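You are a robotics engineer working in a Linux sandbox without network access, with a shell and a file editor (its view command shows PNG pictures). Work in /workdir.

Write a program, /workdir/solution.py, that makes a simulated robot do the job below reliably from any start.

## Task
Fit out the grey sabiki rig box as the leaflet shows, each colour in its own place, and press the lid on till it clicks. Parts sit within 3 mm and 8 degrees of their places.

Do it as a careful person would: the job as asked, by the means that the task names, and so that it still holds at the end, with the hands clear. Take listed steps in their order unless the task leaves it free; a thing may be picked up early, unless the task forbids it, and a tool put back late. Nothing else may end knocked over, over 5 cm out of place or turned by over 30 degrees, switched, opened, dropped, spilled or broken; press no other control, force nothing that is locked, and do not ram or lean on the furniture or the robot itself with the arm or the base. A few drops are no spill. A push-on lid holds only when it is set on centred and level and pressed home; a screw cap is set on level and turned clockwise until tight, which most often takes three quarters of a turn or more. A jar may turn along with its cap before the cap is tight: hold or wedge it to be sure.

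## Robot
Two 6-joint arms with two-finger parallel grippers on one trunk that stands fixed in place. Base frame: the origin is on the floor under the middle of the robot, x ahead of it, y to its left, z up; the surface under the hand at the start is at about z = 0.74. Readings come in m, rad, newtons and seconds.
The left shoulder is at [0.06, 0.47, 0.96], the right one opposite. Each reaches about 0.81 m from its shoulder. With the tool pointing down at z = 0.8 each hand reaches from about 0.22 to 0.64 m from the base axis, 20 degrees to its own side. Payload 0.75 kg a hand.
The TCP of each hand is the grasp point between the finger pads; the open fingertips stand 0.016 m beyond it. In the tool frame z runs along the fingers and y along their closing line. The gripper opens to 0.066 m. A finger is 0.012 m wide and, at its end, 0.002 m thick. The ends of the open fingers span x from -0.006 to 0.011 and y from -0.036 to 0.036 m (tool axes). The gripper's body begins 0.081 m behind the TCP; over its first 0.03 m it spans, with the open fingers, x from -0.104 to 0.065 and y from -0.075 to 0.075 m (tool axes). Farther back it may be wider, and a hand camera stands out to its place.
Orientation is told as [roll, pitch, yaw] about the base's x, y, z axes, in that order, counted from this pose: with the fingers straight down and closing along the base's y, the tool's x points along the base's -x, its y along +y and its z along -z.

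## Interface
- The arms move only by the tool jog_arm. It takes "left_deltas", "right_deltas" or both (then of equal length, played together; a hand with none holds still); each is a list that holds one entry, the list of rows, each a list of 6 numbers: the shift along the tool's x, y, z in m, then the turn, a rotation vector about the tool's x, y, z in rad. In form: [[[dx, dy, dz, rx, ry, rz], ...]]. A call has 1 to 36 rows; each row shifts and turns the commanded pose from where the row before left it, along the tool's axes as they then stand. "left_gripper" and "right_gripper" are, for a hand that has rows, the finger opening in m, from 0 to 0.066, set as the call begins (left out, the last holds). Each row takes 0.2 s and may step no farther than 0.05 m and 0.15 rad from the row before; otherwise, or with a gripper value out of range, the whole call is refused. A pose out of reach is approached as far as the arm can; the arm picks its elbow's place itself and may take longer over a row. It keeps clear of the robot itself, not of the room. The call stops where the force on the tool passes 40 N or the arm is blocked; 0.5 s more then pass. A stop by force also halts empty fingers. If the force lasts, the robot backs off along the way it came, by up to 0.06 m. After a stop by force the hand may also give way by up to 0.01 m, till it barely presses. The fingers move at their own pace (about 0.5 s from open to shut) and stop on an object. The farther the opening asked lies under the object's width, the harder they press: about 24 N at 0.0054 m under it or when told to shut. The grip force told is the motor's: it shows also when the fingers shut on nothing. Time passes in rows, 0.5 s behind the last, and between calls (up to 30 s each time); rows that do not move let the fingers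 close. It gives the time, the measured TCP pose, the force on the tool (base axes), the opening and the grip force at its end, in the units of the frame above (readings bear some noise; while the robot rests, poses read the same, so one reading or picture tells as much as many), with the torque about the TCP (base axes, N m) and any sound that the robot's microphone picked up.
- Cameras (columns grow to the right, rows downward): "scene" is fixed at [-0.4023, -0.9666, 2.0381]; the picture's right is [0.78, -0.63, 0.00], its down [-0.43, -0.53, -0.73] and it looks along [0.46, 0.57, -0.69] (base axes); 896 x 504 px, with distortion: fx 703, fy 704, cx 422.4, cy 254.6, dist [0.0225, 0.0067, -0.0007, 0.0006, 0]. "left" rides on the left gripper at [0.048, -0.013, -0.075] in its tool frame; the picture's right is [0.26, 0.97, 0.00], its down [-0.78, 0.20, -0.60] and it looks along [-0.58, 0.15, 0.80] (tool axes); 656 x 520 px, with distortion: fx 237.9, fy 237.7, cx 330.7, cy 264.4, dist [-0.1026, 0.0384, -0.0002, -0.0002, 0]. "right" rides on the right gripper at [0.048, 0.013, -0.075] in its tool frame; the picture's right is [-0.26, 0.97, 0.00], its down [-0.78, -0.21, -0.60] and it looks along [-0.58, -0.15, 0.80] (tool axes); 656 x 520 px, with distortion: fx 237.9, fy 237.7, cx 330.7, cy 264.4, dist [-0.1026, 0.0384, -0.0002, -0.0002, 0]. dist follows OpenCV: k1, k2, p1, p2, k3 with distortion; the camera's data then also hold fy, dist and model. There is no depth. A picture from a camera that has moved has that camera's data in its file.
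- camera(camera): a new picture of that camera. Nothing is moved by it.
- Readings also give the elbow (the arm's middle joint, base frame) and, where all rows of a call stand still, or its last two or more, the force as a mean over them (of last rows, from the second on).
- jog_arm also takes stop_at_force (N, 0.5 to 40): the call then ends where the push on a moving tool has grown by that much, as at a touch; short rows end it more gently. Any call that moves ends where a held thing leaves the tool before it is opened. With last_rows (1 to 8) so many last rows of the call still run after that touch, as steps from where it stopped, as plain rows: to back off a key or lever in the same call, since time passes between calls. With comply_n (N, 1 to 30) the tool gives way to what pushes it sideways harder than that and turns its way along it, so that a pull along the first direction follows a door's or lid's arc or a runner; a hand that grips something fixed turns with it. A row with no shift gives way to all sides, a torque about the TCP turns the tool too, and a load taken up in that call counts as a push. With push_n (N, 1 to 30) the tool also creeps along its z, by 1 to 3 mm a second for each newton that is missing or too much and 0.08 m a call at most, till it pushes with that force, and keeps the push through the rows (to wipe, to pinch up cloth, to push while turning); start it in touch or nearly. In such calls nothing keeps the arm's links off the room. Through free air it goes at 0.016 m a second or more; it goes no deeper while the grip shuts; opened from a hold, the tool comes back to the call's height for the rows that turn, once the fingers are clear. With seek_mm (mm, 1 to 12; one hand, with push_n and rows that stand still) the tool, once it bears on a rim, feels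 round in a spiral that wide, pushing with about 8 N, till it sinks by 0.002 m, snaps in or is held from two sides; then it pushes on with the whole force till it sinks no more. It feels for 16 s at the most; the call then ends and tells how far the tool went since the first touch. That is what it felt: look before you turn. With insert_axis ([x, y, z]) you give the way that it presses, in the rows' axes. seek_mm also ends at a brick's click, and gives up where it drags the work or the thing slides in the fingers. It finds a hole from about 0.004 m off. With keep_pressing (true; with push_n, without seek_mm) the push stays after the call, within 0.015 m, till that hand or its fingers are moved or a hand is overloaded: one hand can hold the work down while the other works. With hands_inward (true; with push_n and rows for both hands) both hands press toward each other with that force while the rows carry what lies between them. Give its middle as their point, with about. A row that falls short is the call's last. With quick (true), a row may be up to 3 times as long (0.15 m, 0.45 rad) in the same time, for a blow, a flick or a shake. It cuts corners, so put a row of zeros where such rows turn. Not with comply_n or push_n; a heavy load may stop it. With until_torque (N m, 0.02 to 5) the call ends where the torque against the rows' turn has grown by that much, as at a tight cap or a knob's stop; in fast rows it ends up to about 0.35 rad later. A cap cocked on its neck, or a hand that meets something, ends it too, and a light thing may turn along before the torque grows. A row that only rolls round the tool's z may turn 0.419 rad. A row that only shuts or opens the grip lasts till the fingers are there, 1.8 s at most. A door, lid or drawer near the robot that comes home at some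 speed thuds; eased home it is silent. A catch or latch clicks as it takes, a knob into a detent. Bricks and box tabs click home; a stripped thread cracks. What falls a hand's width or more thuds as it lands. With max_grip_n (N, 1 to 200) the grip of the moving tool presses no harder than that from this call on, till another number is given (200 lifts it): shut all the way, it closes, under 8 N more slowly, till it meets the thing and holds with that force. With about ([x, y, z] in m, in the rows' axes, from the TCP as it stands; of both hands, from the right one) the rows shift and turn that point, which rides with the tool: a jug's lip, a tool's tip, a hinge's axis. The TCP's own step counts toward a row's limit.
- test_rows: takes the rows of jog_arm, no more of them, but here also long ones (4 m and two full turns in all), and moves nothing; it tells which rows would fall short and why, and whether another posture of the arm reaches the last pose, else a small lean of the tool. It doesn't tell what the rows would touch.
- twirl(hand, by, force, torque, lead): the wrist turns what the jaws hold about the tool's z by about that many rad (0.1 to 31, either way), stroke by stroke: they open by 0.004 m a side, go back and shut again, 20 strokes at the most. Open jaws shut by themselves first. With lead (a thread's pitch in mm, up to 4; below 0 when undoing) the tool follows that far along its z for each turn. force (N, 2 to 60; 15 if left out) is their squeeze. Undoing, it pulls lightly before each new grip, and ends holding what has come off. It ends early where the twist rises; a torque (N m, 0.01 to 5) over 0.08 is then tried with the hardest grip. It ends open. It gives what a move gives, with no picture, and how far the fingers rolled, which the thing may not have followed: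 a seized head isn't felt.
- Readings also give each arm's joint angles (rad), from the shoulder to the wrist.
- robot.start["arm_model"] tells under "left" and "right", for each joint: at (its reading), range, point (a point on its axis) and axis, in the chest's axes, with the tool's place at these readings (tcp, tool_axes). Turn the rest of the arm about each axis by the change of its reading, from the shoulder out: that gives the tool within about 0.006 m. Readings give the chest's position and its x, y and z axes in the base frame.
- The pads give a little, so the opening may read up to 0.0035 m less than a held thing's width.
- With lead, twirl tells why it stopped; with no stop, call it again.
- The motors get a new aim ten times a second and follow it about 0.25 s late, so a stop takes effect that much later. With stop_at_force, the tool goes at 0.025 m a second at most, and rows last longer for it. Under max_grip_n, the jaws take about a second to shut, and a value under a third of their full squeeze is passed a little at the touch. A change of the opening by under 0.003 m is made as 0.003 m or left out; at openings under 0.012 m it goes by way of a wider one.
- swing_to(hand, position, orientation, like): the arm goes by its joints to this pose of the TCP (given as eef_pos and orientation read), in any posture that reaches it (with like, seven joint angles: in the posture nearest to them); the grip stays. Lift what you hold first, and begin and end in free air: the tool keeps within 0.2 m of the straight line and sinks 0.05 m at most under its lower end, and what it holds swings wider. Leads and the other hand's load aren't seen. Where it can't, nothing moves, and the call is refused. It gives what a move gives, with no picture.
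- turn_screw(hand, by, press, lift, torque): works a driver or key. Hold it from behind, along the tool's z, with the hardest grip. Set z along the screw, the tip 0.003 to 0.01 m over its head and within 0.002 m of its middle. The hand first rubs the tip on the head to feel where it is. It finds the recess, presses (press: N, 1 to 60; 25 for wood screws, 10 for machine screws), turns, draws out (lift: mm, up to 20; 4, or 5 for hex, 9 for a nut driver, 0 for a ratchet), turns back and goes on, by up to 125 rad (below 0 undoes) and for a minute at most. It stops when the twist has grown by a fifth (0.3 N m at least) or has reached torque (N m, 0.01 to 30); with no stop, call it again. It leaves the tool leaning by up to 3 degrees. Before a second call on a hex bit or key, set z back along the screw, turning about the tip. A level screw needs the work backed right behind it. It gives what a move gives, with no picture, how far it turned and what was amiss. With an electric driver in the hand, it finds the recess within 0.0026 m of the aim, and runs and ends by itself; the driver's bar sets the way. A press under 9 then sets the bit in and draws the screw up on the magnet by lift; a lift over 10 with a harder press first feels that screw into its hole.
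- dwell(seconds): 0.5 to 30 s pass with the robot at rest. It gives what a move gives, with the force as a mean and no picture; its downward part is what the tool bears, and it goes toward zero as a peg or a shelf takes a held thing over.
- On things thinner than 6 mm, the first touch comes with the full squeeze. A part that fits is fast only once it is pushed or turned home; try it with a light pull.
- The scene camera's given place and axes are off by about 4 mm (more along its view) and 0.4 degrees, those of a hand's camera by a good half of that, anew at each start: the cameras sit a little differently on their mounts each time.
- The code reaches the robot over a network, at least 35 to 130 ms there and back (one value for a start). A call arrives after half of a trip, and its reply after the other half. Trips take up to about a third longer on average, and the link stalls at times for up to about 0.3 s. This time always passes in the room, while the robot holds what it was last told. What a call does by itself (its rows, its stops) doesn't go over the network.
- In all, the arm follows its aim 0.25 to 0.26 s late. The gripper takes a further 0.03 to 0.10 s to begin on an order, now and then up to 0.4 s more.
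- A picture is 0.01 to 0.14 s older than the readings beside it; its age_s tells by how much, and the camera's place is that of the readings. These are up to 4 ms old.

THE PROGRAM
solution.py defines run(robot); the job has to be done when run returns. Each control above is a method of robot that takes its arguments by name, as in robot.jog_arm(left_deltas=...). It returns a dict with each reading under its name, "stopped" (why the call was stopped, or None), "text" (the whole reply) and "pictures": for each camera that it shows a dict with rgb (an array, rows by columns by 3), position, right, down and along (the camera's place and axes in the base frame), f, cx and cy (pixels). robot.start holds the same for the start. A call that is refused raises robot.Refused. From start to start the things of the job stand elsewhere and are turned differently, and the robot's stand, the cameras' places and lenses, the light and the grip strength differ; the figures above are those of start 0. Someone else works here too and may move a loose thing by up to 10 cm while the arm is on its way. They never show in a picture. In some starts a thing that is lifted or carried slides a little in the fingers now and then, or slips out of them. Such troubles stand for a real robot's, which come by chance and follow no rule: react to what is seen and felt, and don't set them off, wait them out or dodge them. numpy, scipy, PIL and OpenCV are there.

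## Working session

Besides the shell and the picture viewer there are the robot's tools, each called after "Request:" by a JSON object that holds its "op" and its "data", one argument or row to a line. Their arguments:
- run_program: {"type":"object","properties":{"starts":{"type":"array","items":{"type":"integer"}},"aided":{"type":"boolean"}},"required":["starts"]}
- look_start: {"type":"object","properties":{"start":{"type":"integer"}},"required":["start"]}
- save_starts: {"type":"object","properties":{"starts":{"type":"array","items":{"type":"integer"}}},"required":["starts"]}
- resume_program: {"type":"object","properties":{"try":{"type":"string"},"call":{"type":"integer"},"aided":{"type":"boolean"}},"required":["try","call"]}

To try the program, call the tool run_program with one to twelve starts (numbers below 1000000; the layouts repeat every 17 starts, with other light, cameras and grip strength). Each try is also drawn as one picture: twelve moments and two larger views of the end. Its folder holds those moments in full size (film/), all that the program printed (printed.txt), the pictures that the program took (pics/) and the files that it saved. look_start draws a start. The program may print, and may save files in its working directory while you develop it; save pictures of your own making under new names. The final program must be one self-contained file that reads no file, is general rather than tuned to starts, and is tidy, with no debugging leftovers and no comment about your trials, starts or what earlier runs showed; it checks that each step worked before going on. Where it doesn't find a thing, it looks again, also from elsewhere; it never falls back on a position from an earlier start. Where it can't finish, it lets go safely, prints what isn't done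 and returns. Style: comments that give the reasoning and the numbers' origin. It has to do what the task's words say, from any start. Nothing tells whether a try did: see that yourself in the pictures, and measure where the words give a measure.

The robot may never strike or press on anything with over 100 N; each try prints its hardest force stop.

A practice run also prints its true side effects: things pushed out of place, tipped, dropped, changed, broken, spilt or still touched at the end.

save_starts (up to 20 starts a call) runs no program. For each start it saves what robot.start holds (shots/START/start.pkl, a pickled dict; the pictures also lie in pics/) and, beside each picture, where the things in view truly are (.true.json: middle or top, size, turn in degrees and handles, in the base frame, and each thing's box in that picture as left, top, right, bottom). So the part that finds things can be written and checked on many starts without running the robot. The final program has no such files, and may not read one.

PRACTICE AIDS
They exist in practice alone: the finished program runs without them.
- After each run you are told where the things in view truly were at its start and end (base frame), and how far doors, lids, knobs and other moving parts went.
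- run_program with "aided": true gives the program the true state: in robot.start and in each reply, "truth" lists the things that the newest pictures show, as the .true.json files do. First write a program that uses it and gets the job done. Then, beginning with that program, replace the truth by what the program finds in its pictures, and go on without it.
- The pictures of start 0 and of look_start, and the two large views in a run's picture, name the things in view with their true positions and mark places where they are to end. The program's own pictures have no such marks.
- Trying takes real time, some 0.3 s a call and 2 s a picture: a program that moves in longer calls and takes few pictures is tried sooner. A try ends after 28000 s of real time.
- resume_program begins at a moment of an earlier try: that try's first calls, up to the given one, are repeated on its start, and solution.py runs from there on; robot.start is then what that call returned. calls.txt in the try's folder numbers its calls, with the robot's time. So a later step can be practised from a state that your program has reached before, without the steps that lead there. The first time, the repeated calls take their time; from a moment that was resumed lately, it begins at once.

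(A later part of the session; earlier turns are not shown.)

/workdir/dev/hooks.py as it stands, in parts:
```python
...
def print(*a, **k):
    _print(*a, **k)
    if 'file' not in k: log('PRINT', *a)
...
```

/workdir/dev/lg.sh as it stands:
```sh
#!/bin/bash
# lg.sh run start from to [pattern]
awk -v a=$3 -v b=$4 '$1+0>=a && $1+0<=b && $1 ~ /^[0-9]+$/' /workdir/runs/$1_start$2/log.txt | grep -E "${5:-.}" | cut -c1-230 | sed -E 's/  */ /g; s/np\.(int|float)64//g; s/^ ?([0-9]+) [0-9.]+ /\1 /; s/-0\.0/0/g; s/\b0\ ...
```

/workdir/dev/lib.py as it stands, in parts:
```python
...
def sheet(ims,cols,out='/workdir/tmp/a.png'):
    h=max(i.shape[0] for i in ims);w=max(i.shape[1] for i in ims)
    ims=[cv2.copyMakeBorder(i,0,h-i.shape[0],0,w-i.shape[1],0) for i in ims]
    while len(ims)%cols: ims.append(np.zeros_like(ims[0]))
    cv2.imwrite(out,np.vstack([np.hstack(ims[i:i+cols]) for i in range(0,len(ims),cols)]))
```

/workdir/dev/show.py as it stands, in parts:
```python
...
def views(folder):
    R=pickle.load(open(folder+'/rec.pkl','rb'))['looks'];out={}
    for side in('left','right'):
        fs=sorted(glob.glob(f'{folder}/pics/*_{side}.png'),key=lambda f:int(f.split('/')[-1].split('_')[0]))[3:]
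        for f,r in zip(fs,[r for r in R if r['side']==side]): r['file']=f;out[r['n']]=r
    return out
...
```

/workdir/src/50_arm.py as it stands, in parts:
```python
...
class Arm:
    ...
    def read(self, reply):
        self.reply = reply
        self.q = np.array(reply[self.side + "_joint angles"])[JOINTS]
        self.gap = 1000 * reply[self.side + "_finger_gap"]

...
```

View /workdir/runs/011_start5/film.png

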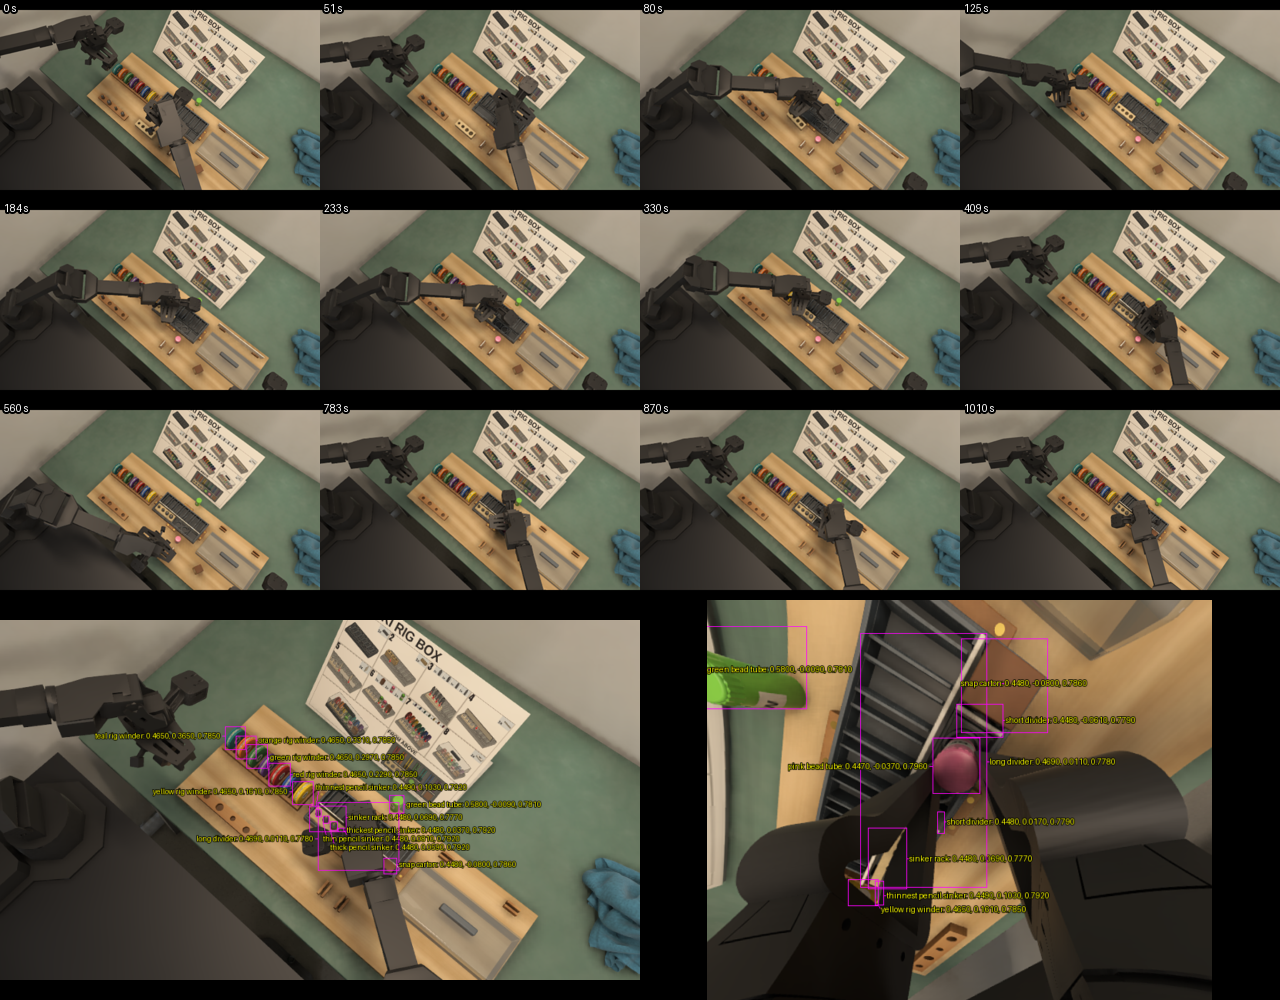

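```bash
cd /workdir; cat runs/011_start5/printed.txt | head -30; head -c 1500 runs/011_start5/calls.txt; echo; dev/lg.sh 011 5 0 75; ls -la --time-style=full-iso runs/011_start5/pics | head -12; ls -la --time-style=full-iso runs/011_start5/pics | tail -3
```

```text
sinker rack: it slipped out of the fingers
10 mm sinker: the fingers have no room around it
10 mm sinker: the fingers have no room around it
10 mm sinker: the fingers have no room around it
10 mm sinker: the fingers have no room around it
10 mm sinker: the fingers have no room around it
pink bead tube: it does not go in
Traceback (most recent call last):
  File "solution.py", line 1798, in run
    globals().get('experiment', _run)(robot)
    ~~~~~~~~~~~~~~~~~~~~~~~~~~~~~~~~~^^^^^^^
  File "solution.py", line 1809, in experiment
    for p in b.parts: fit(b,p)
                      ~~~^^^^^
  File "solution.py", line 1729, in new
    r = old(*a, **k); after(r, *a, **k); return r
  File "solution.py", line 1681, in fit
    put(bench, arm, route)
    ~~~^^^^^^^^^^^^^^^^^^^
  File "solution.py", line 1671, in put
    raise Setback("it does not go in")
<run_path>.Setback: it does not go in

1 3.4 s swing_to
2 4.6 s swing_to
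3 16.4 s jog_arm
4 16.5 s camera
5 18.2 s jog_arm
6 18.3 s camera
7 19.8 s jog_arm
8 19.9 s camera
9 21.4 s jog_arm
10 21.5 s camera
11 25.2 s jog_arm
12 25.3 s camera
13 29.0 s jog_arm
14 29.1 s camera
15 35.0 s jog_arm
16 38.2 s jog_arm
17 38.4 s camera
18 41.8 s jog_arm
19 41.9 s camera
20 46.0 s jog_arm
21 46.1 s camera
22 50.6 s jog_arm
23 50.8 s camera
24 54.4 s jog_arm
25 54.5 s camera
26 59.8 s jog_arm
27 65.2 s jog_arm
28 65.3 s camera
29 68.6 s jog_arm
30 68.7 s camera
31 72.4 s jog_arm
32 73.6 s jog_arm
33 73.7 s camera
34 76.0 s jog_arm
35 79.6 s jog_arm
36 82.1 s jog_arm
37 83.0 s swing_to
38 86.2 s jog_arm
39 86.4 s camera
40 89.4 s jog_arm
41 89.5 s camera
42 93.3 s jog_arm
43 94.5 s jog_arm
44 94.6 s camera
45 96.9 s jog_arm
46 101.0 s jog_arm
47 101.1 s camera
48 104.6 s jog_arm
49 104.7 s camera
50 110.0 s jog_arm
51 111.5 s jog_arm
52 112.9 s jog_arm
53 114.1 s jog_arm
54 115.3 s jog_arm
55 116.5 s jog_arm
56 118.6 s jog_arm
57 118.7 s camera
58 124.6 s jog_arm
59 124.7 s camera
60 127.2 s jog_arm
61 127.2 s camera
62 131.1 s jog_arm
63 132.3 s jog_arm
64 132.4 s camera
65 134.4 s jog_arm
66 140.5 s jog_arm
67 140.6 s camera
68 143.2 s jog_arm
69 143.3 s camera
70 146.0 s jog_arm
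71 146.1 s camera
72 150.2 s jog_arm
73 152.6 s jog_arm
74 155.1 s jog_arm
75 157.3 s jog_arm
76 157.4 s camera
77 162.4 s jog_arm
78 162.5 s camera
79 164.8 s jog_arm
80 164.9 s camera
81 168.7 s jog_arm
82 170.0 s jog_arm
83 170.1 s camera
84 172
1 first swing_to ['stopped', 'text', 't', 'left_eef_pos', 'left_orientation', 'left_force', 'left_moment', 'left_finger_gap', 'left_finger_force', 'left_joint angles', 'left_elbow', 'right_eef_pos', 'right_orientation', 
3 first jog_arm ['stopped', 'text', 't', 'left_eef_pos', 'left_orientation', 'left_force', 'left_mean force', 'left_moment', 'left_finger_gap', 'left_finger_force', 'left_joint angles', 'left_elbow', 'right_eef_pos', 'ri
3 fingers r 20.0 -> 19.7 N 0.1 {}
4 first camera ['stopped', 'text', 'taken', 'truth', 'pictures'] taken
5 fingers r 66.0 -> 66.0 N 0 {}
6 mount right [43.53 13.24 -75.27]
7 fingers l 20.0 -> 20.2 N 0.1 {}
9 fingers l 66.0 -> 65.6 N 0 {}
10 mount left [45.74 -12.15 -76.48]
11 land l at [-54. 211.2 220.4] off (0.3 -1.0 0.4 | -0.2 0 0.4) lag [-2 6 1 -1 2 3] sag [0 5 10 0 -2 -2] F [0.1, -0.5, 1.3] gap 65.6
11 travel l [-54. 212. 220.] z [0. 0. -1.] q [0.6 0.31 1.43 0.01 1.39 0.6 ]
12 look l score 0.51 news (0.2 -3.8 -4.4 | 0.3 -0.9 -0.6) off (0.5 -4.7 -4.0 | 0.1 -0.9 -0.1)
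13 land l at [20.8 263.7 133.9] off (1.6 1.6 0.4 | 0.2 0.2 -0.3) lag [-1 9 -7 4 10 -10] sag [0 5 8 1 -2 3] F [0.7, -1.1, 2.3] gap 65.6
13 travel l [19. 262. 133.] z [0.09 0. -1. ] q [0.43 0.47 1.47 02 1.14 0.44]
14 look l score 0.43 news (0.2 -0.6 -0.3 | -0.1 0.2 -0.1) off (1.8 1.0 0 | 0.1 0.4 -0.4)
14 winders True [('pur', 253), ('blu', 185), ('tea', 355), ('gre', 287), ('yel', 151), ('ora', 321), ('red', 219)]
15 land l at [-180.3 319.9 242.8] off (-0.5 -1.1 1.1 | -0.2 -0.1 0) lag [-2 5 -4 -1 7 -3] sag [-2 8 3 1 3 -3] F [0.4, -0.4, 0.5] gap 65.6
15 travel l [-180. 321. 242.] z [0.02 0.01 -1. ] q [0.53 -0.25 2.04 0. 1.35 0.53]
16 land r at [-91.1 -262.2 221.5] off (0.4 1.1 1.5 | 0.1 -0.1 -0.1) lag [-1 5 -2 5 5 -2] sag [0 5 10 0 -2 -2] F [0.8, 0, 1.0] gap 66.0
16 travel r [-91. -263. 220.] z [0. 0. -1.] q [0.58 0.14 1.66 -0. 1.34 0.58]
17 look r score 0.71 news (1.4 -4.2 -1.4 | -1.8 -0.9 1.0) off (1.8 -3.1 0.2 | -1.6 -1.0 1.0)
18 land r at [5.4 -264.2 224.2] off (0.7 -0.9 0 | -0.2 0.1 -0.2) lag [1 7 -3 2 8 -2] sag [1 5 7 1 0 0] F [0, -0.4, 2.1] gap 66.0
18 travel r [5. -263. 224.] z [0.17 0. -0.98] q [0.49 0.32 1.41 06 1.27 0.53]
19 look r score 0.75 news (0.5 0.3 -0.7 | 0 0.1 0.1) off (1.2 -0.6 -0.6 | -0.1 0.2 -0.1)
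20 land r at [15.9 -231.9 197.2] off (-1.0 1.3 0.7 | 0.1 0.1 0.3) lag [0 3 -1 9 5 -9] sag [0 6 4 -1 3 1] F [0, 0.8, 1.0] gap 66.0
20 travel r [17. -233. 197.] z [0.64 0. -0.77] q [0.67 0.22 1.8 -0.68 0.67 1.15]
21 look r score 0.74 news (1.8 -0.9 0.9 | 0.1 -0.3 -0.8) off (0.8 0.4 1.6 | 0.2 -0.3 -0.5)
22 land r at [19.3 -43.5 197.9] off (-0.2 -0.2 -7.3 | -0.3 0.4 0) lag [-2 12 5 8 0 -4] sag [1 4 5 3 2 -3] F [1.4, 1.5, 0.7] gap 66.0
22 travel r [19. -43. 205.] z [0.57 0. -0.82] q [0.92 0.74 0.9 -0.49 1.17 1.05]
23 look r score 0.81 news (0.9 0.6 1.5 | 0 -0.2 0) off (0.8 0.3 -5.7 | -0.3 0.2 0)
24 land r at [-122.3 -12.6 228.4] off (-2.0 0.7 4.1 | 0.4 -0.2 -0.1) lag [2 38 4 1 1 0] sag [1 9 9 4 -2 -2] F [3.7, 7.2, 1.6] gap 66.0
24 travel r [-120. -13. 224.] z [0.17 0. -0.98] q [1.04 0.68 0.79 -0.12 1.57 1.05]
25 look r score 0.72 news (-0.1 0.9 0.6 | 0.1 0.1 0.2) off (-2.1 1.5 4.7 | 0.5 -0.1 0.1)
25 pick sinker rack ('left', (0), (29.8)) cost 0.03
26 land r at [-178.2 -341.3 244.7] off (0.1 -0.4 2.5 | 0 -0.3 0.1) lag [6 -1 0 -2 6 3] sag [3 4 9 5 -2 1] F [-0.5, 0.3, 1.9] gap 66.0
26 travel r [-178. -341. 242.] z [0.02 02 -1. ] q [0.53 -0.25 2.03 -0. 1.35 0.53]
27 land l at [-140.8 70.7 72.7] off (-0.8 -0.5 -1.1 | 0.1 0 -0.2) lag [0 9 -4 -3 7 2] sag [0 6 2 2 3 -1] F [0.4, -0.4, 1.6] gap 43.7
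27 travel l [-140. 71. 74.] z [0. 0. -1.] q [0.94 0.59 1.48 0.02 1.07 -0.63]
28 look l score 0.64 news (0.2 -0.2 1.1 | -0.6 -0.3 0.2) off (-0.6 -0.6 0 | -0.4 -0.3 0)
28 see sinker rack True 0.85/388 0.86/415 moved (-0.3 -0.3 -0.6 | 0.3 0.9 0.1) at [-140.3 74.7 14.4]
29 land l at [-140.2 71.6 49.3] off (-0.2 0.8 -0.9 | 0 0.2 0.1) lag [2 8 -2 0 6 1] sag [1 7 2 1 3 -1] F [0.6, -1.2, 0.6] gap 43.7
30 look l score 0.61 news (0.1 0.4 -0.1 | 0.1 0 0) off (-0.1 1.2 -1.0 | 0.1 0.2 0.1)
30 see sinker rack True 0.76/355 0.76/354 moved (-0.2 -0.2 0 | -0.4 0.6 -0.1) at [-140.5 74.5 14.4]
31 move l at [-139.5 71.4 36.4] off (0.4 0.7 0.5 | -0.2 -0.3 0.1) lag [2 2 6 -3 -3 4] sag [0 8 4 3 3 -2] F [0, -0.7, 0.8] gap 43.7
32 fingers l 0 -> 29.6 N 22.5 {'max_grip_n': 200}
33 look l score 0.61 news (0.1 -0.4 0.6 | 0 -0.1 0) off (-0.2 1.2 -0.4 | -0.1 -0.2 0.1)
33 see sinker rack True 0.75/327 moved (0 0.2 0.2 | 0.1 0 0.1) at [-140.5 74.7 14.6]
34 move l at [-138.6 71.3 55.9] off (1.5 -0.5 2.4 | -0.3 -0.5 -0.1) lag [0 35 13 -3 -7 -3] sag [0 8 4 3 3 -2] F [0.5, -2.0, -2.5] gap 29.6
34 berth (array([-31.5, 58. , 19. ]), np.True_)
35 STOPPED stopped in row 13 (left hand): the held thing left the tool; the commanded pose is now the measured one
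35 land l at [-40.5 58.4 106.8] off (-10.5 3.8 31.4 | 0.3 -0.1 -0.2) lag [0 27 4 3 3 -2] sag [0 8 4 3 3 -2] F [2.9, -2.1, 0.5] gap 0
35 PRINT sinker rack: it slipped out of the fingers
35 pick sinker rack ('left', (0), (29.8)) cost 0.13
36 move l at [-41. 59.5 147.8] off (-0.5 1.0 -2.2 | 0.3 0.3 0) lag [-1 49 13 3 1 -2] sag [0 8 4 3 3 -2] F [0.7, 0.1, -1.7] gap 0
38 land l at [-79.8 61.1 74.1] off (-0.4 -1.1 0.3 | -0.2 -0.3 -0.1) lag [0 5 1 -2 -1 2] sag [0 8 4 3 3 -2] F [1.2, 0.2, 1.3] gap 39.9
38 travel l [-79. 62. 74.] z [0. 0. -1.] q [0.86 0.73 1.22 0.02 1.2 -0.83]
39 look l score 0.66 news (-0.1 1.5 -0.4 | 0.2 0.2 0.1) off (-0.5 0.4 0 | -0.1 -0.1 0)
39 see sinker rack True 0.80/341 0.80/341 moved (-0.4 0.2 -0.1 | 0.5 0.4 0.3) at [-79.4 66.2 14.9]
40 land l at [-79.8 62.2 50.3] off (-0.1 -0.1 -0.4 | 0.2 0.1 0) lag [2 10 -5 -3 7 -3] sag [1 7 6 2 -1 -1] F [0.9, -0.8, 0.6] gap 39.9
41 look l score 0.67 news (0.1 0.1 0.1 | 0 0 0.1) off (-0.1 0 -0.3 | 0.2 0.1 0.1)
41 see sinker rack True 0.75/356 0.75/356 moved (-0.2 -0.1 0 | -0.1 0.8 -0.1) at [-79.5 66.1 15. ]
42 move l at [-79.3 61.9 36.7] off (0.2 -0.3 0.3 | 0.1 0.1 -0.2) lag [4 12 -10 -2 12 0] sag [1 9 3 1 2 0] F [-0.2, -0.9, 0.8] gap 39.9
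43 fingers l 0 -> 29.6 N 22.3 {'max_grip_n': 200}
44 look l score 0.67 news (0 0.6 -0.4 | 0.1 0.1 0) off (0.1 0.4 -1.0 | 0 0.1 -0.1)
44 see sinker rack True 0.70/328 moved (0 0.2 0.4 | 0.3 0.1 0) at [-79.5 66.3 15.4]
45 move l at [-79.6 63.8 54. ] off (-0.2 1.2 0.5 | 0.1 0.1 0.1) lag [0 43 12 1 1 0] sag [1 9 3 1 2 0] F [-0.1, -0.5, -2.7] gap 29.4
45 berth (array([-31.5, 58. , 19. ]), np.True_)
46 land l at [-28.5 55.6 73.4] off (1.5 1.7 -1.2 | 0.1 -0.2 0.1) lag [1 8 3 0 -1 -4] sag [1 9 3 1 2 0] F [0.2, -0.7, 1.2] gap 29.4
46 travel l [-30. 54. 75.] z [0. -0. -1.] q [0.8 0.89 0.91 0.02 1.34 -0.77]
47 look l score 0.68 news (0.3 -0.2 -0.1 | 0 0 -0.1) off (1.8 1.5 -1.3 | 0.1 -0.2 0)
47 load True 0.77/327 0.77/327 0.77/327 0.77/327 0.77/327 0.77/327 0.77/327 from seat (0.1 0 -0.2 | -0.1 -0.2 -0.2) at [-28.1 58.9 53.4]
48 land l at [-29.8 54. 61.3] off (0.2 0.3 -0.2 | -0.1 0.1 0.2) lag [-4 8 1 -3 2 0] sag [0 9 6 -1 -1 -1] F [1.5, -0.2, 1.2] gap 29.4
49 look l score 0.66 news (-0.3 -0.1 0.2 | 0 0.1 0) off (-0.2 0.2 0 | 0 0.1 0.2)
49 load True 0.76/327 0.76/327 0.76/327 0.76/327 0.76/327 0.76/327 0.76/327 from seat (0.1 0 -0.1 | 0.3 -0.2 -0.2) at [-30.3 57.5 41.5]
49 lined up True part off (1.2 -0.5 22.5 | 0 0.6 0.1)
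50 move l at [-31.6 53.5 53.1] off (-1.6 -0.2 -2.0 | 0.3 0 -0.1) lag [1 10 3 -1 1 -1] sag [-1 8 6 0 -1 -1] F [0.8, -1.0, 0.4] gap 29.4
50 passes (1.5 -0.6 16.0 | 0 0 0) True part off (0 -0.7 14.0 | 0.3 0 -0.1)
51 move l at [-32.6 54.2 49.9] off (-1.8 -0.2 -2.6 | 0.1 0.3 -0.2) lag [3 10 4 -1 1 -1] sag [-1 8 6 0 -1 -1] F [-0.7, 0.6, -0.1] gap 29.4
51 passes (0.8 0 13.5 | 0 0 0) True part off (-1.1 -0.1 10.9 | 0.1 0.3 -0.2)
52 move l at [-29.9 54.8 47.1] off (0.9 0.4 -0.4 | 0.1 -0.2 0.2) lag [1 9 0 0 1 0] sag [-1 8 6 0 -1 -1] F [0.2, -0.7, 0.6] gap 29.4
52 passes (0.8 0 8.5 | 0 0 0) True part off (1.7 0.4 8.1 | 0.1 -0.2 0.2)
53 move l at [-32.5 54.1 48.1] off (1.6 -0.3 1.9 | -0.3 -0.1 0.4) lag [-6 47 -5 -1 4 0] sag [-1 8 6 0 -1 -1] F [5.8, -5.2, -2.3] gap 29.4
53 passes (-2.5 0 7.2 | 0 0 0) True part off (-0.9 -0.4 9.1 | -0.3 -0.1 0.4)
54 move l at [-33.4 55.2 43. ] off (0.6 0.8 1.5 | 0 -0.3 -0.1) lag [-4 2 6 0 -1 1] sag [-1 8 6 0 -1 -1] F [2.4, -1.5, 1.3] gap 29.4
54 passes (-2.5 0 2.5 | 0 0 0) True part off (-1.8 0.8 4.0 | 0 -0.3 -0.1)
55 fingers l 43.8 -> 43.3 N 0 {}
56 move l at [-34. 55. 69.] off (0 -0.8 4.2 | -0.4 -0.2 0) lag [-1 38 16 2 -5 -1] sag [-1 8 6 0 -1 -1] F [0.4, -0.5, -1.4] gap 43.3
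57 look l score 0.60 news (0.6 -0.1 -0.5 | 0.1 0 0) off (0.6 -0.9 3.8 | -0.3 -0.2 0)
57 see sinker rack True 0.83/370 0.83/358 moved (-0.3 -0.1 0.7 | 0.6 0.6 0.4) at [-31.8 57.9 19.7]
57 == FIT sinker rack True (-0.3 -0.1 0.7 | 0.6 0.6 0.4)
57 pick 16 mm sinker ('left', (670), (16.0)) cost 0.05
58 land l at [-153.5 266.8 87.4] off (-0.1 -1.5 1.7 | -0.2 0 0.1) lag [4 5 -3 1 7 3] sag [-1 8 6 0 -1 -1] F [0, -0.4, 1.9] gap 30.4
58 travel l [-153. 268. 86.] z [0.09 09 -0.99] q [0.6 0.1 2.24 0.07 0.68 -0.22]
59 look l score 0.71 news (1.5 0.1 1.5 | -0.1 -0.1 -0.1) off (1.4 -1.4 3.1 | -0.4 -0.1 0)
59 see 16 mm sinker True 0.72/89 0.72/90 moved (-0.1 0 -0.1 | -0.2 0.3 -0.1) at [-155.1 270. 24.4]
60 land l at [-152.3 269.2 63.9] off (1.0 0.7 1.3 | -0.1 -0.4 0.2) lag [1 1 1 -5 1 6] sag [1 6 4 2 2 -1] F [0.9, -0.4, 0.8] gap 30.4
61 look l score 0.64 news (-0.4 -0.2 -0.1 | 0 0 0) off (0.7 0.5 1.1 | -0.2 -0.4 0.2)
61 see 16 mm sinker True 0.63/103 0.63/104 moved (0.2 0.1 -0.2 | 0.3 -0.4 0) at [-155. 270.1 24.2]
62 move l at [-153.7 268.9 43.6] off (-0.4 0.4 -0.5 | 0 0.2 0.1) lag [-4 4 1 1 3 2] sag [0 3 7 0 -1 2] F [1.5, -0.1, 1.7] gap 30.4
63 fingers l 0 -> 15.0 N 22.3 {'max_grip_n': 200}
64 look l score 0.65 news (0.1 -0.4 -0.1 | 0 -0.1 -0.1) off (-0.7 0.2 -0.9 | 0 0.1 0.1)
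64 see 16 mm sinker True 0.61/73 moved (0 -0.2 -0.2 | -0.2 -0.3 -0.2) at [-155. 269.9 24. ]
65 move l at [-154.2 268.9 61.4] off (-0.1 0.2 0.2 | 0.2 0 0.1) lag [1 24 12 -2 -2 7] sag [0 3 7 0 -1 2] F [-0.3, -0.1, -3.1] gap 15.0
65 berth (array([-31.4, 26.2, 32.3]), np.True_)
66 land l at [-30.7 27.7 85.5] off (-0.7 2.7 -5.0 | 0.4 0.3 -0.1) lag [-5 4 15 4 -6 -6] sag [0 3 7 0 -1 2] F [-1.0, 1.4, -0.1] gap 15.0
66 travel l [-30. 25. 90.] z [0.08 08 -0.99] q [0.83 0.88 0.91 0.01 1.26 0.06]
67 look l score 0.57 news (-1.0 -0.1 -0.8 | 0.1 0.1 -0.1) off (-1.7 2.6 -5.9 | 0.4 0.4 -0.2)
67 load True 0.49/105 0.46/107 0.46/105 0.33/100 0.46/105 0.47/108 0.44/82 from seat (-0.5 0.1 0.1 | -0.6 -1.0 0.1) at [-32.8 28.7 65.5]
67 see sinker rack True 0.73/300 moved (-0.2 0.2 -0.4 | -0.4 -0.2 -0.1) at [-31.9 58. 19.3]
68 land l at [-31. 24.8 77. ] off (-0.5 -0.6 -0.4 | -0.1 0.2 -0.1) lag [1 6 6 0 0 0] sag [-1 3 16 0 -6 -1] F [0.2, -0.9, 0.3] gap 15.0
69 look l score 0.57 news (0 -0.3 0.1 | 0 0 -0.1) off (-0.5 -0.9 -0.3 | -0.1 0.2 -0.1)
69 load True 0.54/105 0.53/105 0.53/104 0.41/80 0.53/104 0.39/79 0.34/89 from seat (-0.4 0 0.1 | -0.2 -0.7 0) at [-32.4 25.5 57.9]
69 see sinker rack True 0.75/297 moved (0.2 -0.1 -0.2 | -0.3 -0.3 -0.3) at [-31.8 58. 19.1]
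70 land l at [-30.3 25.7 77.3] off (0.4 0.1 -0.1 | 0.3 0 0.1) lag [-3 9 -1 2 6 -2] sag [-1 5 13 2 -4 -3] F [0.2, -0.2, 0] gap 15.0
71 look l score 0.56 news (0.2 -0.2 0.3 | 0 -0.1 0) off (0.6 -0.1 0.2 | 0.3 -0.1 0.1)
71 load True 0.58/102 0.57/101 0.58/102 0.34/78 0.58/102 0.57/100 0.58/102 from seat (-0.5 0.1 -0.1 | -0.1 -1.7 0) at [-31. 26.5 58.6]
71 see sinker rack True 0.74/309 moved (0.1 0 -0.1 | -0.3 -0.2 0) at [-31.6 58. 18.9]
71 lined up True part off (0.7 0 26.4 | -0.2 -0.5 0.1)
72 move l at [-30.7 25.7 69.4] off (-0.1 0.2 -0.7 | 0.1 0.1 0.1) lag [2 10 0 -3 6 3] sag [-1 8 8 0 0 -1] F [0, -0.8, 0.7] gap 15.0
72 passes (0 0 19.0 | 0 0 0) True part off (-0.2 0.3 18.3 | 0.1 0.1 0.1)
73 move l at [-30.1 25.3 52.7] off (0.4 -0.2 0.1 | -0.1 0 0.1) lag [-1 8 0 0 3 -1] sag [-1 8 8 0 0 -1] F [-0.1, -1.1, 4.4] gap 15.0
73 passes (0 0 1.5 | 0 0 0) True part off (0.4 -0.2 1.6 | -0.1 0 0.1)
74 fingers l 30.0 -> 29.9 N 0 {}
75 move l at [-29.4 24.1 84.4] off (0.7 -1.2 4.3 | -0.3 -0.2 0) lag [0 43 8 0 1 -1] sag [-1 8 8 0 0 -1] F [1.2, -0.5, -1.9] gap 29.9
total 76296
drwxr-xr-x 2 agent agent  16384 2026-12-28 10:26:57.178475526 +0000 .
drwxr-xr-x 4 agent agent   4096 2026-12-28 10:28:51.146232389 +0000 ..
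-rw-r--r-- 1 agent agent    276 1970-01-01 00:00:00.000000000 +0000 000_left.json
-rw-r--r-- 1 agent agent 536530 1970-01-01 00:00:00.000000000 +0000 000_left.png
-rw-r--r-- 1 agent agent    278 1970-01-01 00:00:00.000000000 +0000 000_right.json
-rw-r--r-- 1 agent agent 418906 1970-01-01 00:00:00.000000000 +0000 000_right.png
-rw-r--r-- 1 agent agent    275 1970-01-01 00:00:00.000000000 +0000 000_scene.json
-rw-r--r-- 1 agent agent 622733 1970-01-01 00:00:00.000000000 +0000 000_scene.png
-rw-r--r-- 1 agent agent    279 1970-01-01 00:00:00.000000000 +0000 005_right.json
-rw-r--r-- 1 agent agent 380539 1970-01-01 00:00:00.000000000 +0000 005_right.png
-rw-r--r-- 1 agent agent    279 1970-01-01 00:00:00.000000000 +0000 007_right.json
-rw-r--r-- 1 agent agent 403125 1970-01-01 00:00:00.000000000 +0000 592_right.png
-rw-r--r-- 1 agent agent    282 1970-01-01 00:00:00.000000000 +0000 597_right.json
-rw-r--r-- 1 agent agent 397715 1970-01-01 00:00:00.000000000 +0000 597_right.png
```

```bash
cd /workdir; cat > tmp/t.py <<'E'
exec(open('dev/show.py').read().split("if __name__")[0])
for st in (0,14):
    V=views(f'runs/009_start{st}');print(st,list(V)[:10],list(V[list(V)[0]]))
ims=[]
for st in (0,14):
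    V=views(f'runs/009_start{st}');ns=sorted(V)[:7]
    ims+=[cv2.resize(cv2.imread(V[n]['file']),None,fx=.75,fy=.75) for n in ns if n!=ns[1]]
sheet(ims,4)
E
python3 tmp/t.py
```

```text
0 [12, 14, 28, 32, 37, 41, 47, 53, 59, 68] ['n', 'side', 'pose', 'tool', 'gap', 'load', 'in_hand', 'score', 'parts', 'easel', 'mount', 'q', 'file']
14 [12, 14, 28, 30, 33, 36, 42, 48, 51, 57] ['n', 'side', 'pose', 'tool', 'gap', 'load', 'in_hand', 'score', 'parts', 'easel', 'mount', 'q', 'file']
```

View /workdir/tmp/a.png

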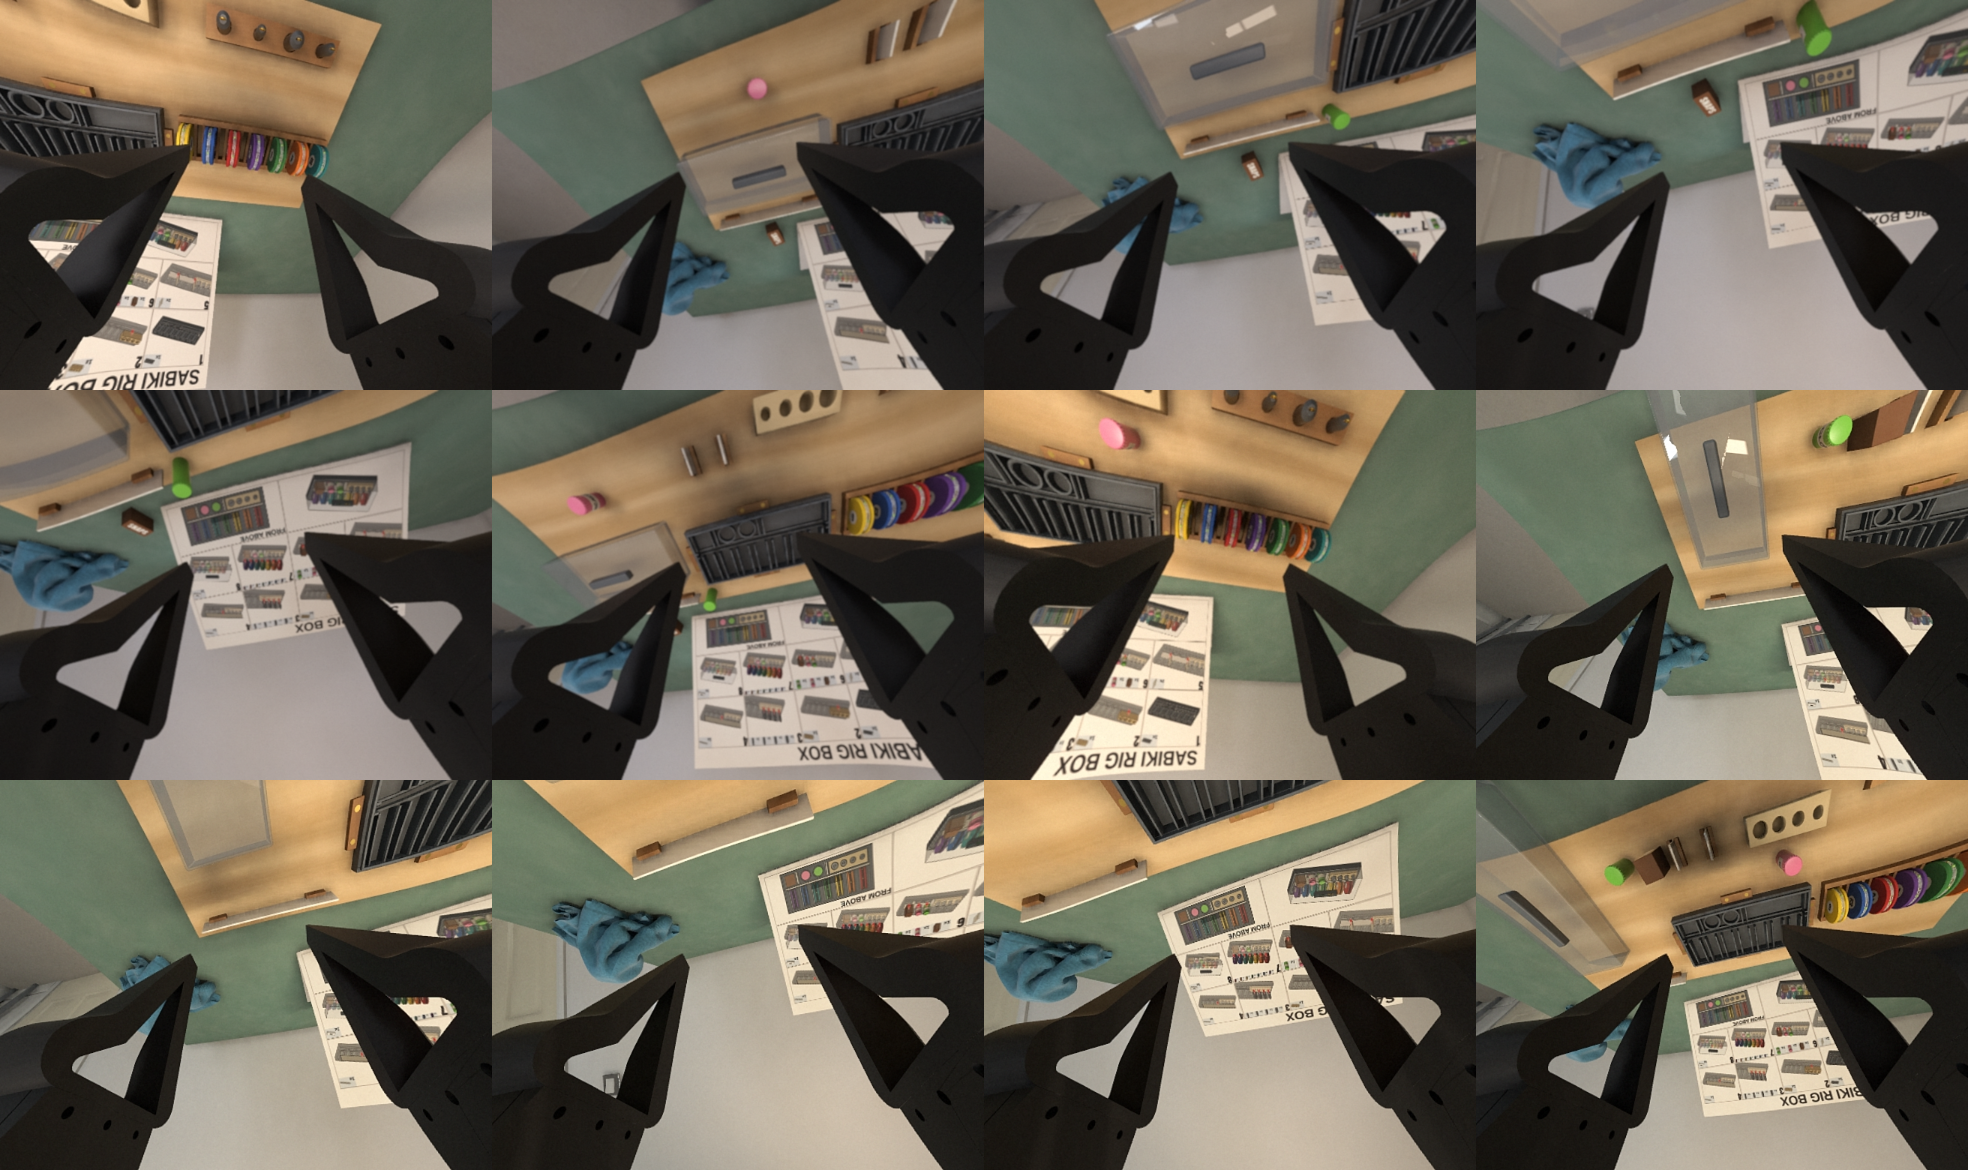

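```bash
cd /workdir; for s in 0 3 4 16; do echo == $s; grep -E "see (snap|pink|green b)|load" runs/009_start$s/log.txt | cut -c1-130 | head -8; done; echo; dev/lg.sh 011 5 480 600 "see |load|pick" | head -40
```

```text
== 0
  41   93.6    load True 0.66/318 0.66/317 moved(tool) (0.3 -0.0 -0.2 | 0.1 0.2 -0.0) at [-26.2  59.7  53.1]
  47  101.5    load True 0.69/318 0.69/318 moved(tool) (0.0 -0.0 -0.0 | 0.2 -0.1 0.1) at [-28.   58.3  41.4]
  53  109.3    load True 0.68/318 0.68/317 moved(tool) (0.1 -0.1 -0.1 | 0.3 0.1 0.0) at [-30.2  55.4  41.6]
  59  117.4    load True 0.68/318 0.68/318 moved(tool) (-0.1 0.0 0.1 | -0.0 -0.1 0.0) at [-29.   57.6  41.8]
  68  132.9    load True 0.67/321 0.67/320 moved(tool) (-1.4 -0.0 -0.2 | 0.4 -6.7 0.1) at [-29.6  59.6  53.6]
  70  135.6    load True 0.70/320 0.70/320 moved(tool) (-0.0 -0.0 0.1 | 0.1 -0.1 0.0) at [-28.3  59.8  55.2]
  76  143.6    load True 0.71/320 0.75/389 moved(tool) (0.0 -0.1 0.0 | 0.2 0.0 0.1) at [-29.5  57.4  40.7]
== 3
  27   50.3    see pink bead tube False 0.22/99 0.25/93 moved (0.0 0.0 0.0 | 0.0 0.0 0.0) at [-92. -96.  23.]
  29   52.9    see pink bead tube False 0.18/108 0.19/121 moved (0.0 0.0 0.0 | 0.0 0.0 0.0) at [-92. -96.  23.]
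== 4
  27   61.5    see snap carton True 0.57/114 0.58/114 moved (-0.3 -0.2 0.4 | -0.5 0.2 -0.6) at [-164.3 -251.2   24.4]
  29   69.0    see snap carton True 0.59/120 0.59/120 moved (-0.1 -0.1 0.2 | 0.1 0.3 0.0) at [-164.4 -251.3   24.6]
  32   73.8    see snap carton True 0.56/98 moved (-0.6 0.4 -0.2 | 0.1 -0.6 -0.3) at [-164.9 -250.9   24.4]
  35   82.3    load True 0.40/110 0.50/102 moved(tool) (1.6 1.7 -2.2 | -1.3 1.1 1.2) at [-35.7 -90.6  63.1]
  41   90.8    load True 0.44/102 0.42/99 moved(tool) (0.9 0.5 -0.7 | -0.7 2.6 0.8) at [-32.4 -90.   50.5]
  43   93.6    load True 0.27/120 0.47/114 moved(tool) (3.7 0.8 -3.0 | -0.8 8.1 0.2) at [-34.7 -90.3  67.9]
  45   97.2    load True 0.32/115 0.40/123 moved(tool) (-1.8 1.2 -0.2 | -1.2 -8.5 1.1) at [-30.9 -90.7  60.6]
  47  100.2    load True 0.27/122 0.43/117 moved(tool) (4.4 0.7 -4.3 | -0.5 11.3 0.6) at [-34.2 -90.3  70.3]
== 16
  36   92.8    load True 0.51/315 0.54/316 moved(tool) (-0.5 -0.2 8.3 | -0.3 1.2 0.1) at [-2.4  2.3 51.2]
  38   96.1    load True 0.50/315 0.50/315 moved(tool) (-0.1 0.0 0.2 | -0.0 -0.0 -0.1) at [ 0.5  0.3 63.4]
  44  104.8    load True 0.52/315 0.52/315 moved(tool) (-0.1 0.1 -0.0 | -0.1 -0.2 -0.0) at [-0.5  1.3 48.9]
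  50  113.0    load True 0.51/315 0.51/315 moved(tool) (-0.0 -0.0 0.0 | 0.0 0.0 -0.0) at [-0.  -0.1 47.8]
  54  118.5    load True 0.51/315 0.51/315 moved(tool) (0.0 0.0 -0.0 | -0.0 0.0 0.0) at [ 0.4 -0.1 49.7]

481 load True 0.65/100 0.65/97 0.64/100 0.55/77 0.65/98 0.66/101 0.66/101 from seat (-0.3 0.1 -0.2 | -0.1 -1.2 0.1) at [-32.2 -48. 40.4]
487 load True 0.62/101 0.62/96 0.65/100 0.55/75 0.66/99 0.65/102 0.64/103 from seat (-0.1 -0.1 -0.4 | 0.2 -0.6 0) at [-31.9 -48.2 38.8]
489 load True 0.69/101 0.70/100 0.70/102 0.57/79 0.70/100 0.71/102 0.71/102 from seat (0.3 0 -0.4 | -0.1 0.4 0) at [-31.1 -49.3 40.6]
494 load True 0.38/96 0.70/87 0.70/89 0.33/78 0.70/87 0.71/88 0.73/90 SLIPPED from seat (-1.8 1.2 -2.5 | -2.1 -7.2 0.1) at [-29.6 -50.6 43.5]
496 load True 0.68/88 0.68/88 0.69/87 0.48/65 0.68/88 0.69/87 0.69/88 from seat (-0.4 -0.1 0.2 | -0.7 -0.6 -0.1) at [-32.1 -49.1 41.5]
499 load True 0.65/86 0.66/87 0.65/86 0.53/89 0.65/86 0.54/89 0.65/86 from seat (-0.2 -0.1 -0.2 | -0.3 -0.8 -0.1) at [-30.2 -49. 54.8]
501 load True 0.67/87 0.66/86 0.67/87 0.49/64 0.67/86 0.67/87 0.67/87 from seat (-0.3 -0.2 0.1 | -0.4 -0.6 -0.1) at [-31.5 -49.2 41.2]
508 load True 0.66/86 0.66/87 0.68/85 0.43/63 0.67/86 0.73/85 0.73/85 SLIPPED from seat (-1.0 -1.2 0.7 | 1.7 -1.5 0.2) at [-30.6 -49.9 39.9]
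510 load True 0.68/86 0.68/86 0.69/85 0.46/62 0.68/86 0.71/87 0.70/84 from seat (0 -0.1 0.1 | 0.1 0.1 0) at [-32.2 -48.7 40.9]
515 load True 0.65/82 0.65/82 0.66/83 0.47/61 0.65/82 0.65/82 0.66/82 from seat (-0.6 -0.1 -0.2 | 0.2 -1.6 0) at [-31.7 -46.9 41.3]
517 load True 0.70/85 0.73/82 0.73/83 0.72/87 0.72/82 0.73/83 0.73/82 from seat (0.6 0.3 -0.4 | -0.5 1.3 0) at [-30.8 -51.7 40. ]
519 load True 0.67/82 0.68/82 0.68/82 0.47/60 0.68/82 0.68/82 0.68/82 from seat (-0.7 -0.1 -0.3 | 0.3 -1.6 0) at [-32.9 -46.1 41.2]
521 load True 0.73/82 0.77/82 0.78/81 0.47/64 0.76/82 0.78/81 0.77/81 from seat (-0.4 -0.1 -0.3 | 0.1 -0.9 0) at [-31.2 -50.4 39.5]
526 load True 0.66/80 0.67/79 0.67/81 0.44/59 0.67/81 0.67/81 0.67/81 from seat (-0.7 0 -0.5 | -0.1 -1.9 0) at [-31.6 -48.1 40.9]
528 load True 0.70/80 0.72/81 0.72/79 0.41/60 0.71/81 0.72/79 0.73/79 from seat (-1.1 0 -0.6 | -0.1 -2.8 0) at [-31.2 -47.3 41.1]
530 load True 0.66/85 0.75/79 0.72/78 0.67/85 0.73/79 0.74/79 0.74/79 SLIPPED from seat (-1.0 0 -1.3 | 0.1 -3.2 0) at [-31.4 -50.4 40.1]
532 load True 0.76/81 0.76/81 0.76/81 0.40/58 0.76/81 0.76/81 0.76/81 from seat (0.1 0.1 0.2 | -0.2 0.2 0) at [-30.9 -48.9 40.1]
538 load True 0.71/78 0.70/78 0.72/80 0.41/58 0.72/78 0.71/78 0.73/80 from seat (0 0.3 -0.1 | -0.7 0 -0.1) at [-33.3 -50.7 41.3]
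540 load True 0.76/78 0.76/78 0.76/80 0.40/59 0.76/78 0.75/80 0.76/80 from seat (-0.1 0.2 0 | -0.6 0 0) at [-31.5 -49.2 39.5]
545 load True 0.74/70 0.75/72 0.73/74 0.27/59 0.75/72 0.73/73 0.73/74 from seat (-0.5 -0.2 -0.3 | 0.3 -1.3 0) at [-31.8 -48.4 40.6]
```

```bash
cd /workdir; dev/lg.sh 011 5 430 482 "see |load|pick" | head -40; dev/lg.sh 009 3 0 60 | tail -22
```

```text
431 load True 0.67/108 0.67/108 0.67/110 0.44/87 0.67/108 0.68/110 0.68/111 from seat (0.8 0.5 0.2 | -0.1 0.8 0) at [-30.5 -49.6 41. ]
433 load True 0.66/108 0.66/107 0.66/108 0.45/86 0.66/107 0.52/112 0.67/110 from seat (0.8 0.5 0.2 | -0.2 1.0 0) at [-31.1 -47.4 41.4]
438 load True 0.65/98 0.67/98 0.66/104 0.53/80 0.65/97 0.65/105 0.62/104 from seat (-1.1 0.3 0.1 | 0.2 -3.3 0.1) at [-28.8 -48.2 40.5]
440 load True 0.61/104 0.62/99 0.62/98 0.57/79 0.61/99 0.62/98 0.62/98 from seat (-0.6 0.3 0.3 | -0.5 -0.6 0.1) at [-33.3 -48.9 39.4]
442 load True 0.66/102 0.69/96 0.64/103 0.53/79 0.69/96 0.63/104 0.62/105 from seat (-1.5 0.2 0 | 0 -4.7 0.1) at [-31.2 -47.7 41.4]
444 load True 0.66/104 0.66/102 0.67/104 0.54/79 0.67/102 0.63/104 0.64/105 from seat (-1.1 0.3 0.6 | -0.6 -0.8 0.1) at [-32.1 -49.6 39.9]
449 load True 0.44/101 0.66/93 0.44/98 0.51/73 0.66/92 0.65/98 0.65/99 SLIPPED from seat (-2.2 0.1 -1.2 | 0.7 -7.5 0) at [-31. -47.4 41.1]
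451 load True 0.67/94 0.66/93 0.66/94 0.53/94 0.67/94 0.67/93 0.67/94 from seat (0.1 0.1 0 | 0.2 -0.4 -0.1) at [-30.9 -48.3 56.3]
453 load True 0.69/92 0.70/93 0.70/96 0.57/72 0.69/92 0.71/97 0.71/96 from seat (0.1 0.1 -0.3 | 0.2 -0.3 -0.1) at [-31.2 -48.6 40.1]
459 load True 0.70/93 0.70/93 0.70/96 0.57/72 0.70/93 0.71/98 0.71/98 from seat (0.1 0.1 -0.2 | 0.1 -0.2 0) at [-31.2 -48.7 40.7]
465 load True 0.66/93 0.67/93 0.66/93 0.56/69 0.67/93 0.66/93 0.67/93 from seat (-0.4 -0.1 -0.4 | 0.6 -1.4 -0.1) at [-31.5 -48.4 40.8]
471 load True 0.66/93 0.67/93 0.68/96 0.53/70 0.67/93 0.68/96 0.68/96 from seat (-0.1 0.1 -0.5 | 0.1 -0.7 0) at [-32.4 -49.8 40.9]
477 load True 0.59/97 0.60/96 0.64/94 0.54/71 0.60/95 0.64/99 0.66/99 SLIPPED from seat (1.1 0.4 1.7 | -0.4 2.3 0) at [-32. -48.8 37.2]
479 load True 0.66/99 0.66/98 0.65/99 0.58/79 0.66/98 0.67/100 0.66/98 from seat (-0.1 0.1 -0.2 | 0 -0.8 0.1) at [-29.7 -50.5 42.1]
481 load True 0.65/100 0.65/97 0.64/100 0.55/77 0.65/98 0.66/101 0.66/101 from seat (-0.3 0.1 -0.2 | -0.1 -1.2 0.1) at [-32.2 -48. 40.4]
14 winders True [('pur', 253), ('blu', 185), ('tea', 355), ('gre', 287), ('yel', 151), ('ora', 321), ('red', 219)]
15 travel l [-180. 321. 237.] z [0.02 -0. -1. ] q [0.53 -0.26 2.03 -0. 1.35 0.53] off (-0.7 0 5.4 | -0.3 -0.8 -0.3) gap 65.9
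16 travel r [-84. -262. 220.] z [0. 0. -1.] q [0.57 0.18 1.61 01 1.37 0.57] off (-4.5 -2.3 -12.1 | -1.1 1.3 0.4) gap 65.9
17 look r score 0.68 news (5.6 2.1 12.7 | -1.1 -1.8 3.6)
18 travel r [12. -262. 226.] z [0.17 0. -0.98] q [0.48 0.35 1.38 05 1.28 0.56] off (1.6 -1.5 -3.1 | 0.1 0 -0.2) gap 65.9
19 look r score 0.75 news (0.2 -2.5 -1.4 | -0.3 0.2 0.1)
20 travel r [6. -232. 192.] z [0.71 0. -0.71] q [0.7 0.21 1.9 -0.92 0.62 1.46] off (-0.7 -1.4 -4.1 | -0.1 0.3 -0.1) gap 65.9
21 look r score 0.74 news (1.9 -2.2 0.6 | -0.1 -0.4 -0.8)
22 travel r [8. -42. 201.] z [0.64 0. -0.77] q [0.96 0.67 1.05 -0.61 1.09 1.23] off (-2.8 0.3 -3.4 | -0.5 0.4 0.1) gap 65.9
23 look r score 0.82 news (1.7 -0.5 0.9 | -0.2 0 -0.1)
24 travel r [-133. -12. 226.] z [0.26 0. -0.97] q [1.09 0.61 0.92 -0.2 1.49 1.15] off (-0.6 1.4 4.7 | 0.2 -0.2 0.4) gap 65.9
25 look r score 0.69 news (-0.3 -0.5 0 | -0.1 0 0)
25 pick pink bead tube ('right', (94), (22.2)) cost 0.03
26 travel r [-91. -94. 91.] z [0.08 0.1 -0.99] q [0.84 0.58 1.45 0.04 1. 02] off (1.6 -3.4 -2.8 | -0.4 0.2 -0.3) gap 35.8
27 look r score 0.67 news (0.9 -0.8 -0.3 | -0.3 0 0.1)
27 see pink bead tube False 0.22/99 0.25/93 moved (0 0 0 | 0 0 0) at [-92. -96. 23.]
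27 pick pink bead tube ('right', (94), (22.2)) cost -0.47
28 travel r [-91. -94. 91.] z [0.08 0.1 -0.99] q [0.85 0.57 1.46 0.05 0.99 03] off (0 0 1.9 | 0.2 -0.1 0.1) gap 35.8
29 look r score 0.68 news (-0.5 -0.2 -0.4 | -0.1 0.1 0.1)
29 see pink bead tube False 0.18/108 0.19/121 moved (0 0 0 | 0 0 0) at [-92. -96. 23.]
29 pick pink bead tube ('right', (94), (22.2)) cost -0.47
30 travel r [-91. -94. 91.] z [0.08 0.1 -0.99] q [0.85 0.58 1.46 0.04 0.98 02] off (-1.3 -0.6 -4.4 | -0.2 0.1 0.1) gap 35.8
```

```bash
cd /workdir; dev/lg.sh 011 5 0 430 "see (snap|pink)" | head -40; python3 dev/show.py 009 3 27 1.5 100,0,560,330; cp tmp/a.png tmp/b.png
```

```text
355 see snap carton True 0.80/112 0.81/112 moved (-0.3 -0.7 0.4 | 0 -0.1 -0.2) at [-127.3 -189.7 24.4]
357 see snap carton True 0.79/119 0.80/119 moved (-0.1 -0.4 0.4 | 0.3 -0.2 0.2) at [-127.4 -190.2 24.8]
360 see snap carton True 0.74/100 moved (-0.8 0.9 -0.7 | -0.7 0.5 -0.4) at [-128.2 -189.2 24.1]
374 see snap carton True 0.64/130 0.63/103 moved (-0.3 -0.2 1.4 | -0.2 0.8 0.1) at [-31.8 -90.7 29.4]
376 see pink bead tube True 0.61/116 0.59/124 moved (0.7 -0.3 -0.1 | -0.4 -0.1 0.1) at [-87.3 -56.3 22.9]
378 see pink bead tube True 0.49/136 0.57/131 moved (-1.8 -0.9 3.3 | 1.6 -1.3 -4.4) at [-89. -57.2 26.3]
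380 see pink bead tube True 0.58/122 0.60/123 moved (0.5 0.1 -0.2 | -0.2 0.3 -0.1) at [-88.5 -57.1 26. ]
382 see pink bead tube True 0.56/132 0.57/132 moved (-0.5 -0.1 0.2 | 0 -0.5 0.1) at [-89. -57.2 26.2]
385 see pink bead tube True 0.49/104 moved (0.9 -0.1 0.1 | 0.2 -0.1 0.3) at [-88.1 -57.3 26.3]Traceback (most recent call last):
  File "/workdir/dev/show.py", line 24, in <module>
    V=views(f'/workdir/runs/{sys.argv[1]}_start{sys.argv[2]}');sc=float(sys.argv[4]) if len(sys.argv)>4 else 1
  File "/workdir/dev/show.py", line 7, in views
    R=pickle.load(open(folder+'/rec.pkl','rb'))['looks'];out={}
                  ~~~~^^^^^^^^^^^^^^^^^^^^^^^^
FileNotFoundError: [Errno 2] No such file or directory: '/workdir/runs/009_start3/rec.pkl'
```

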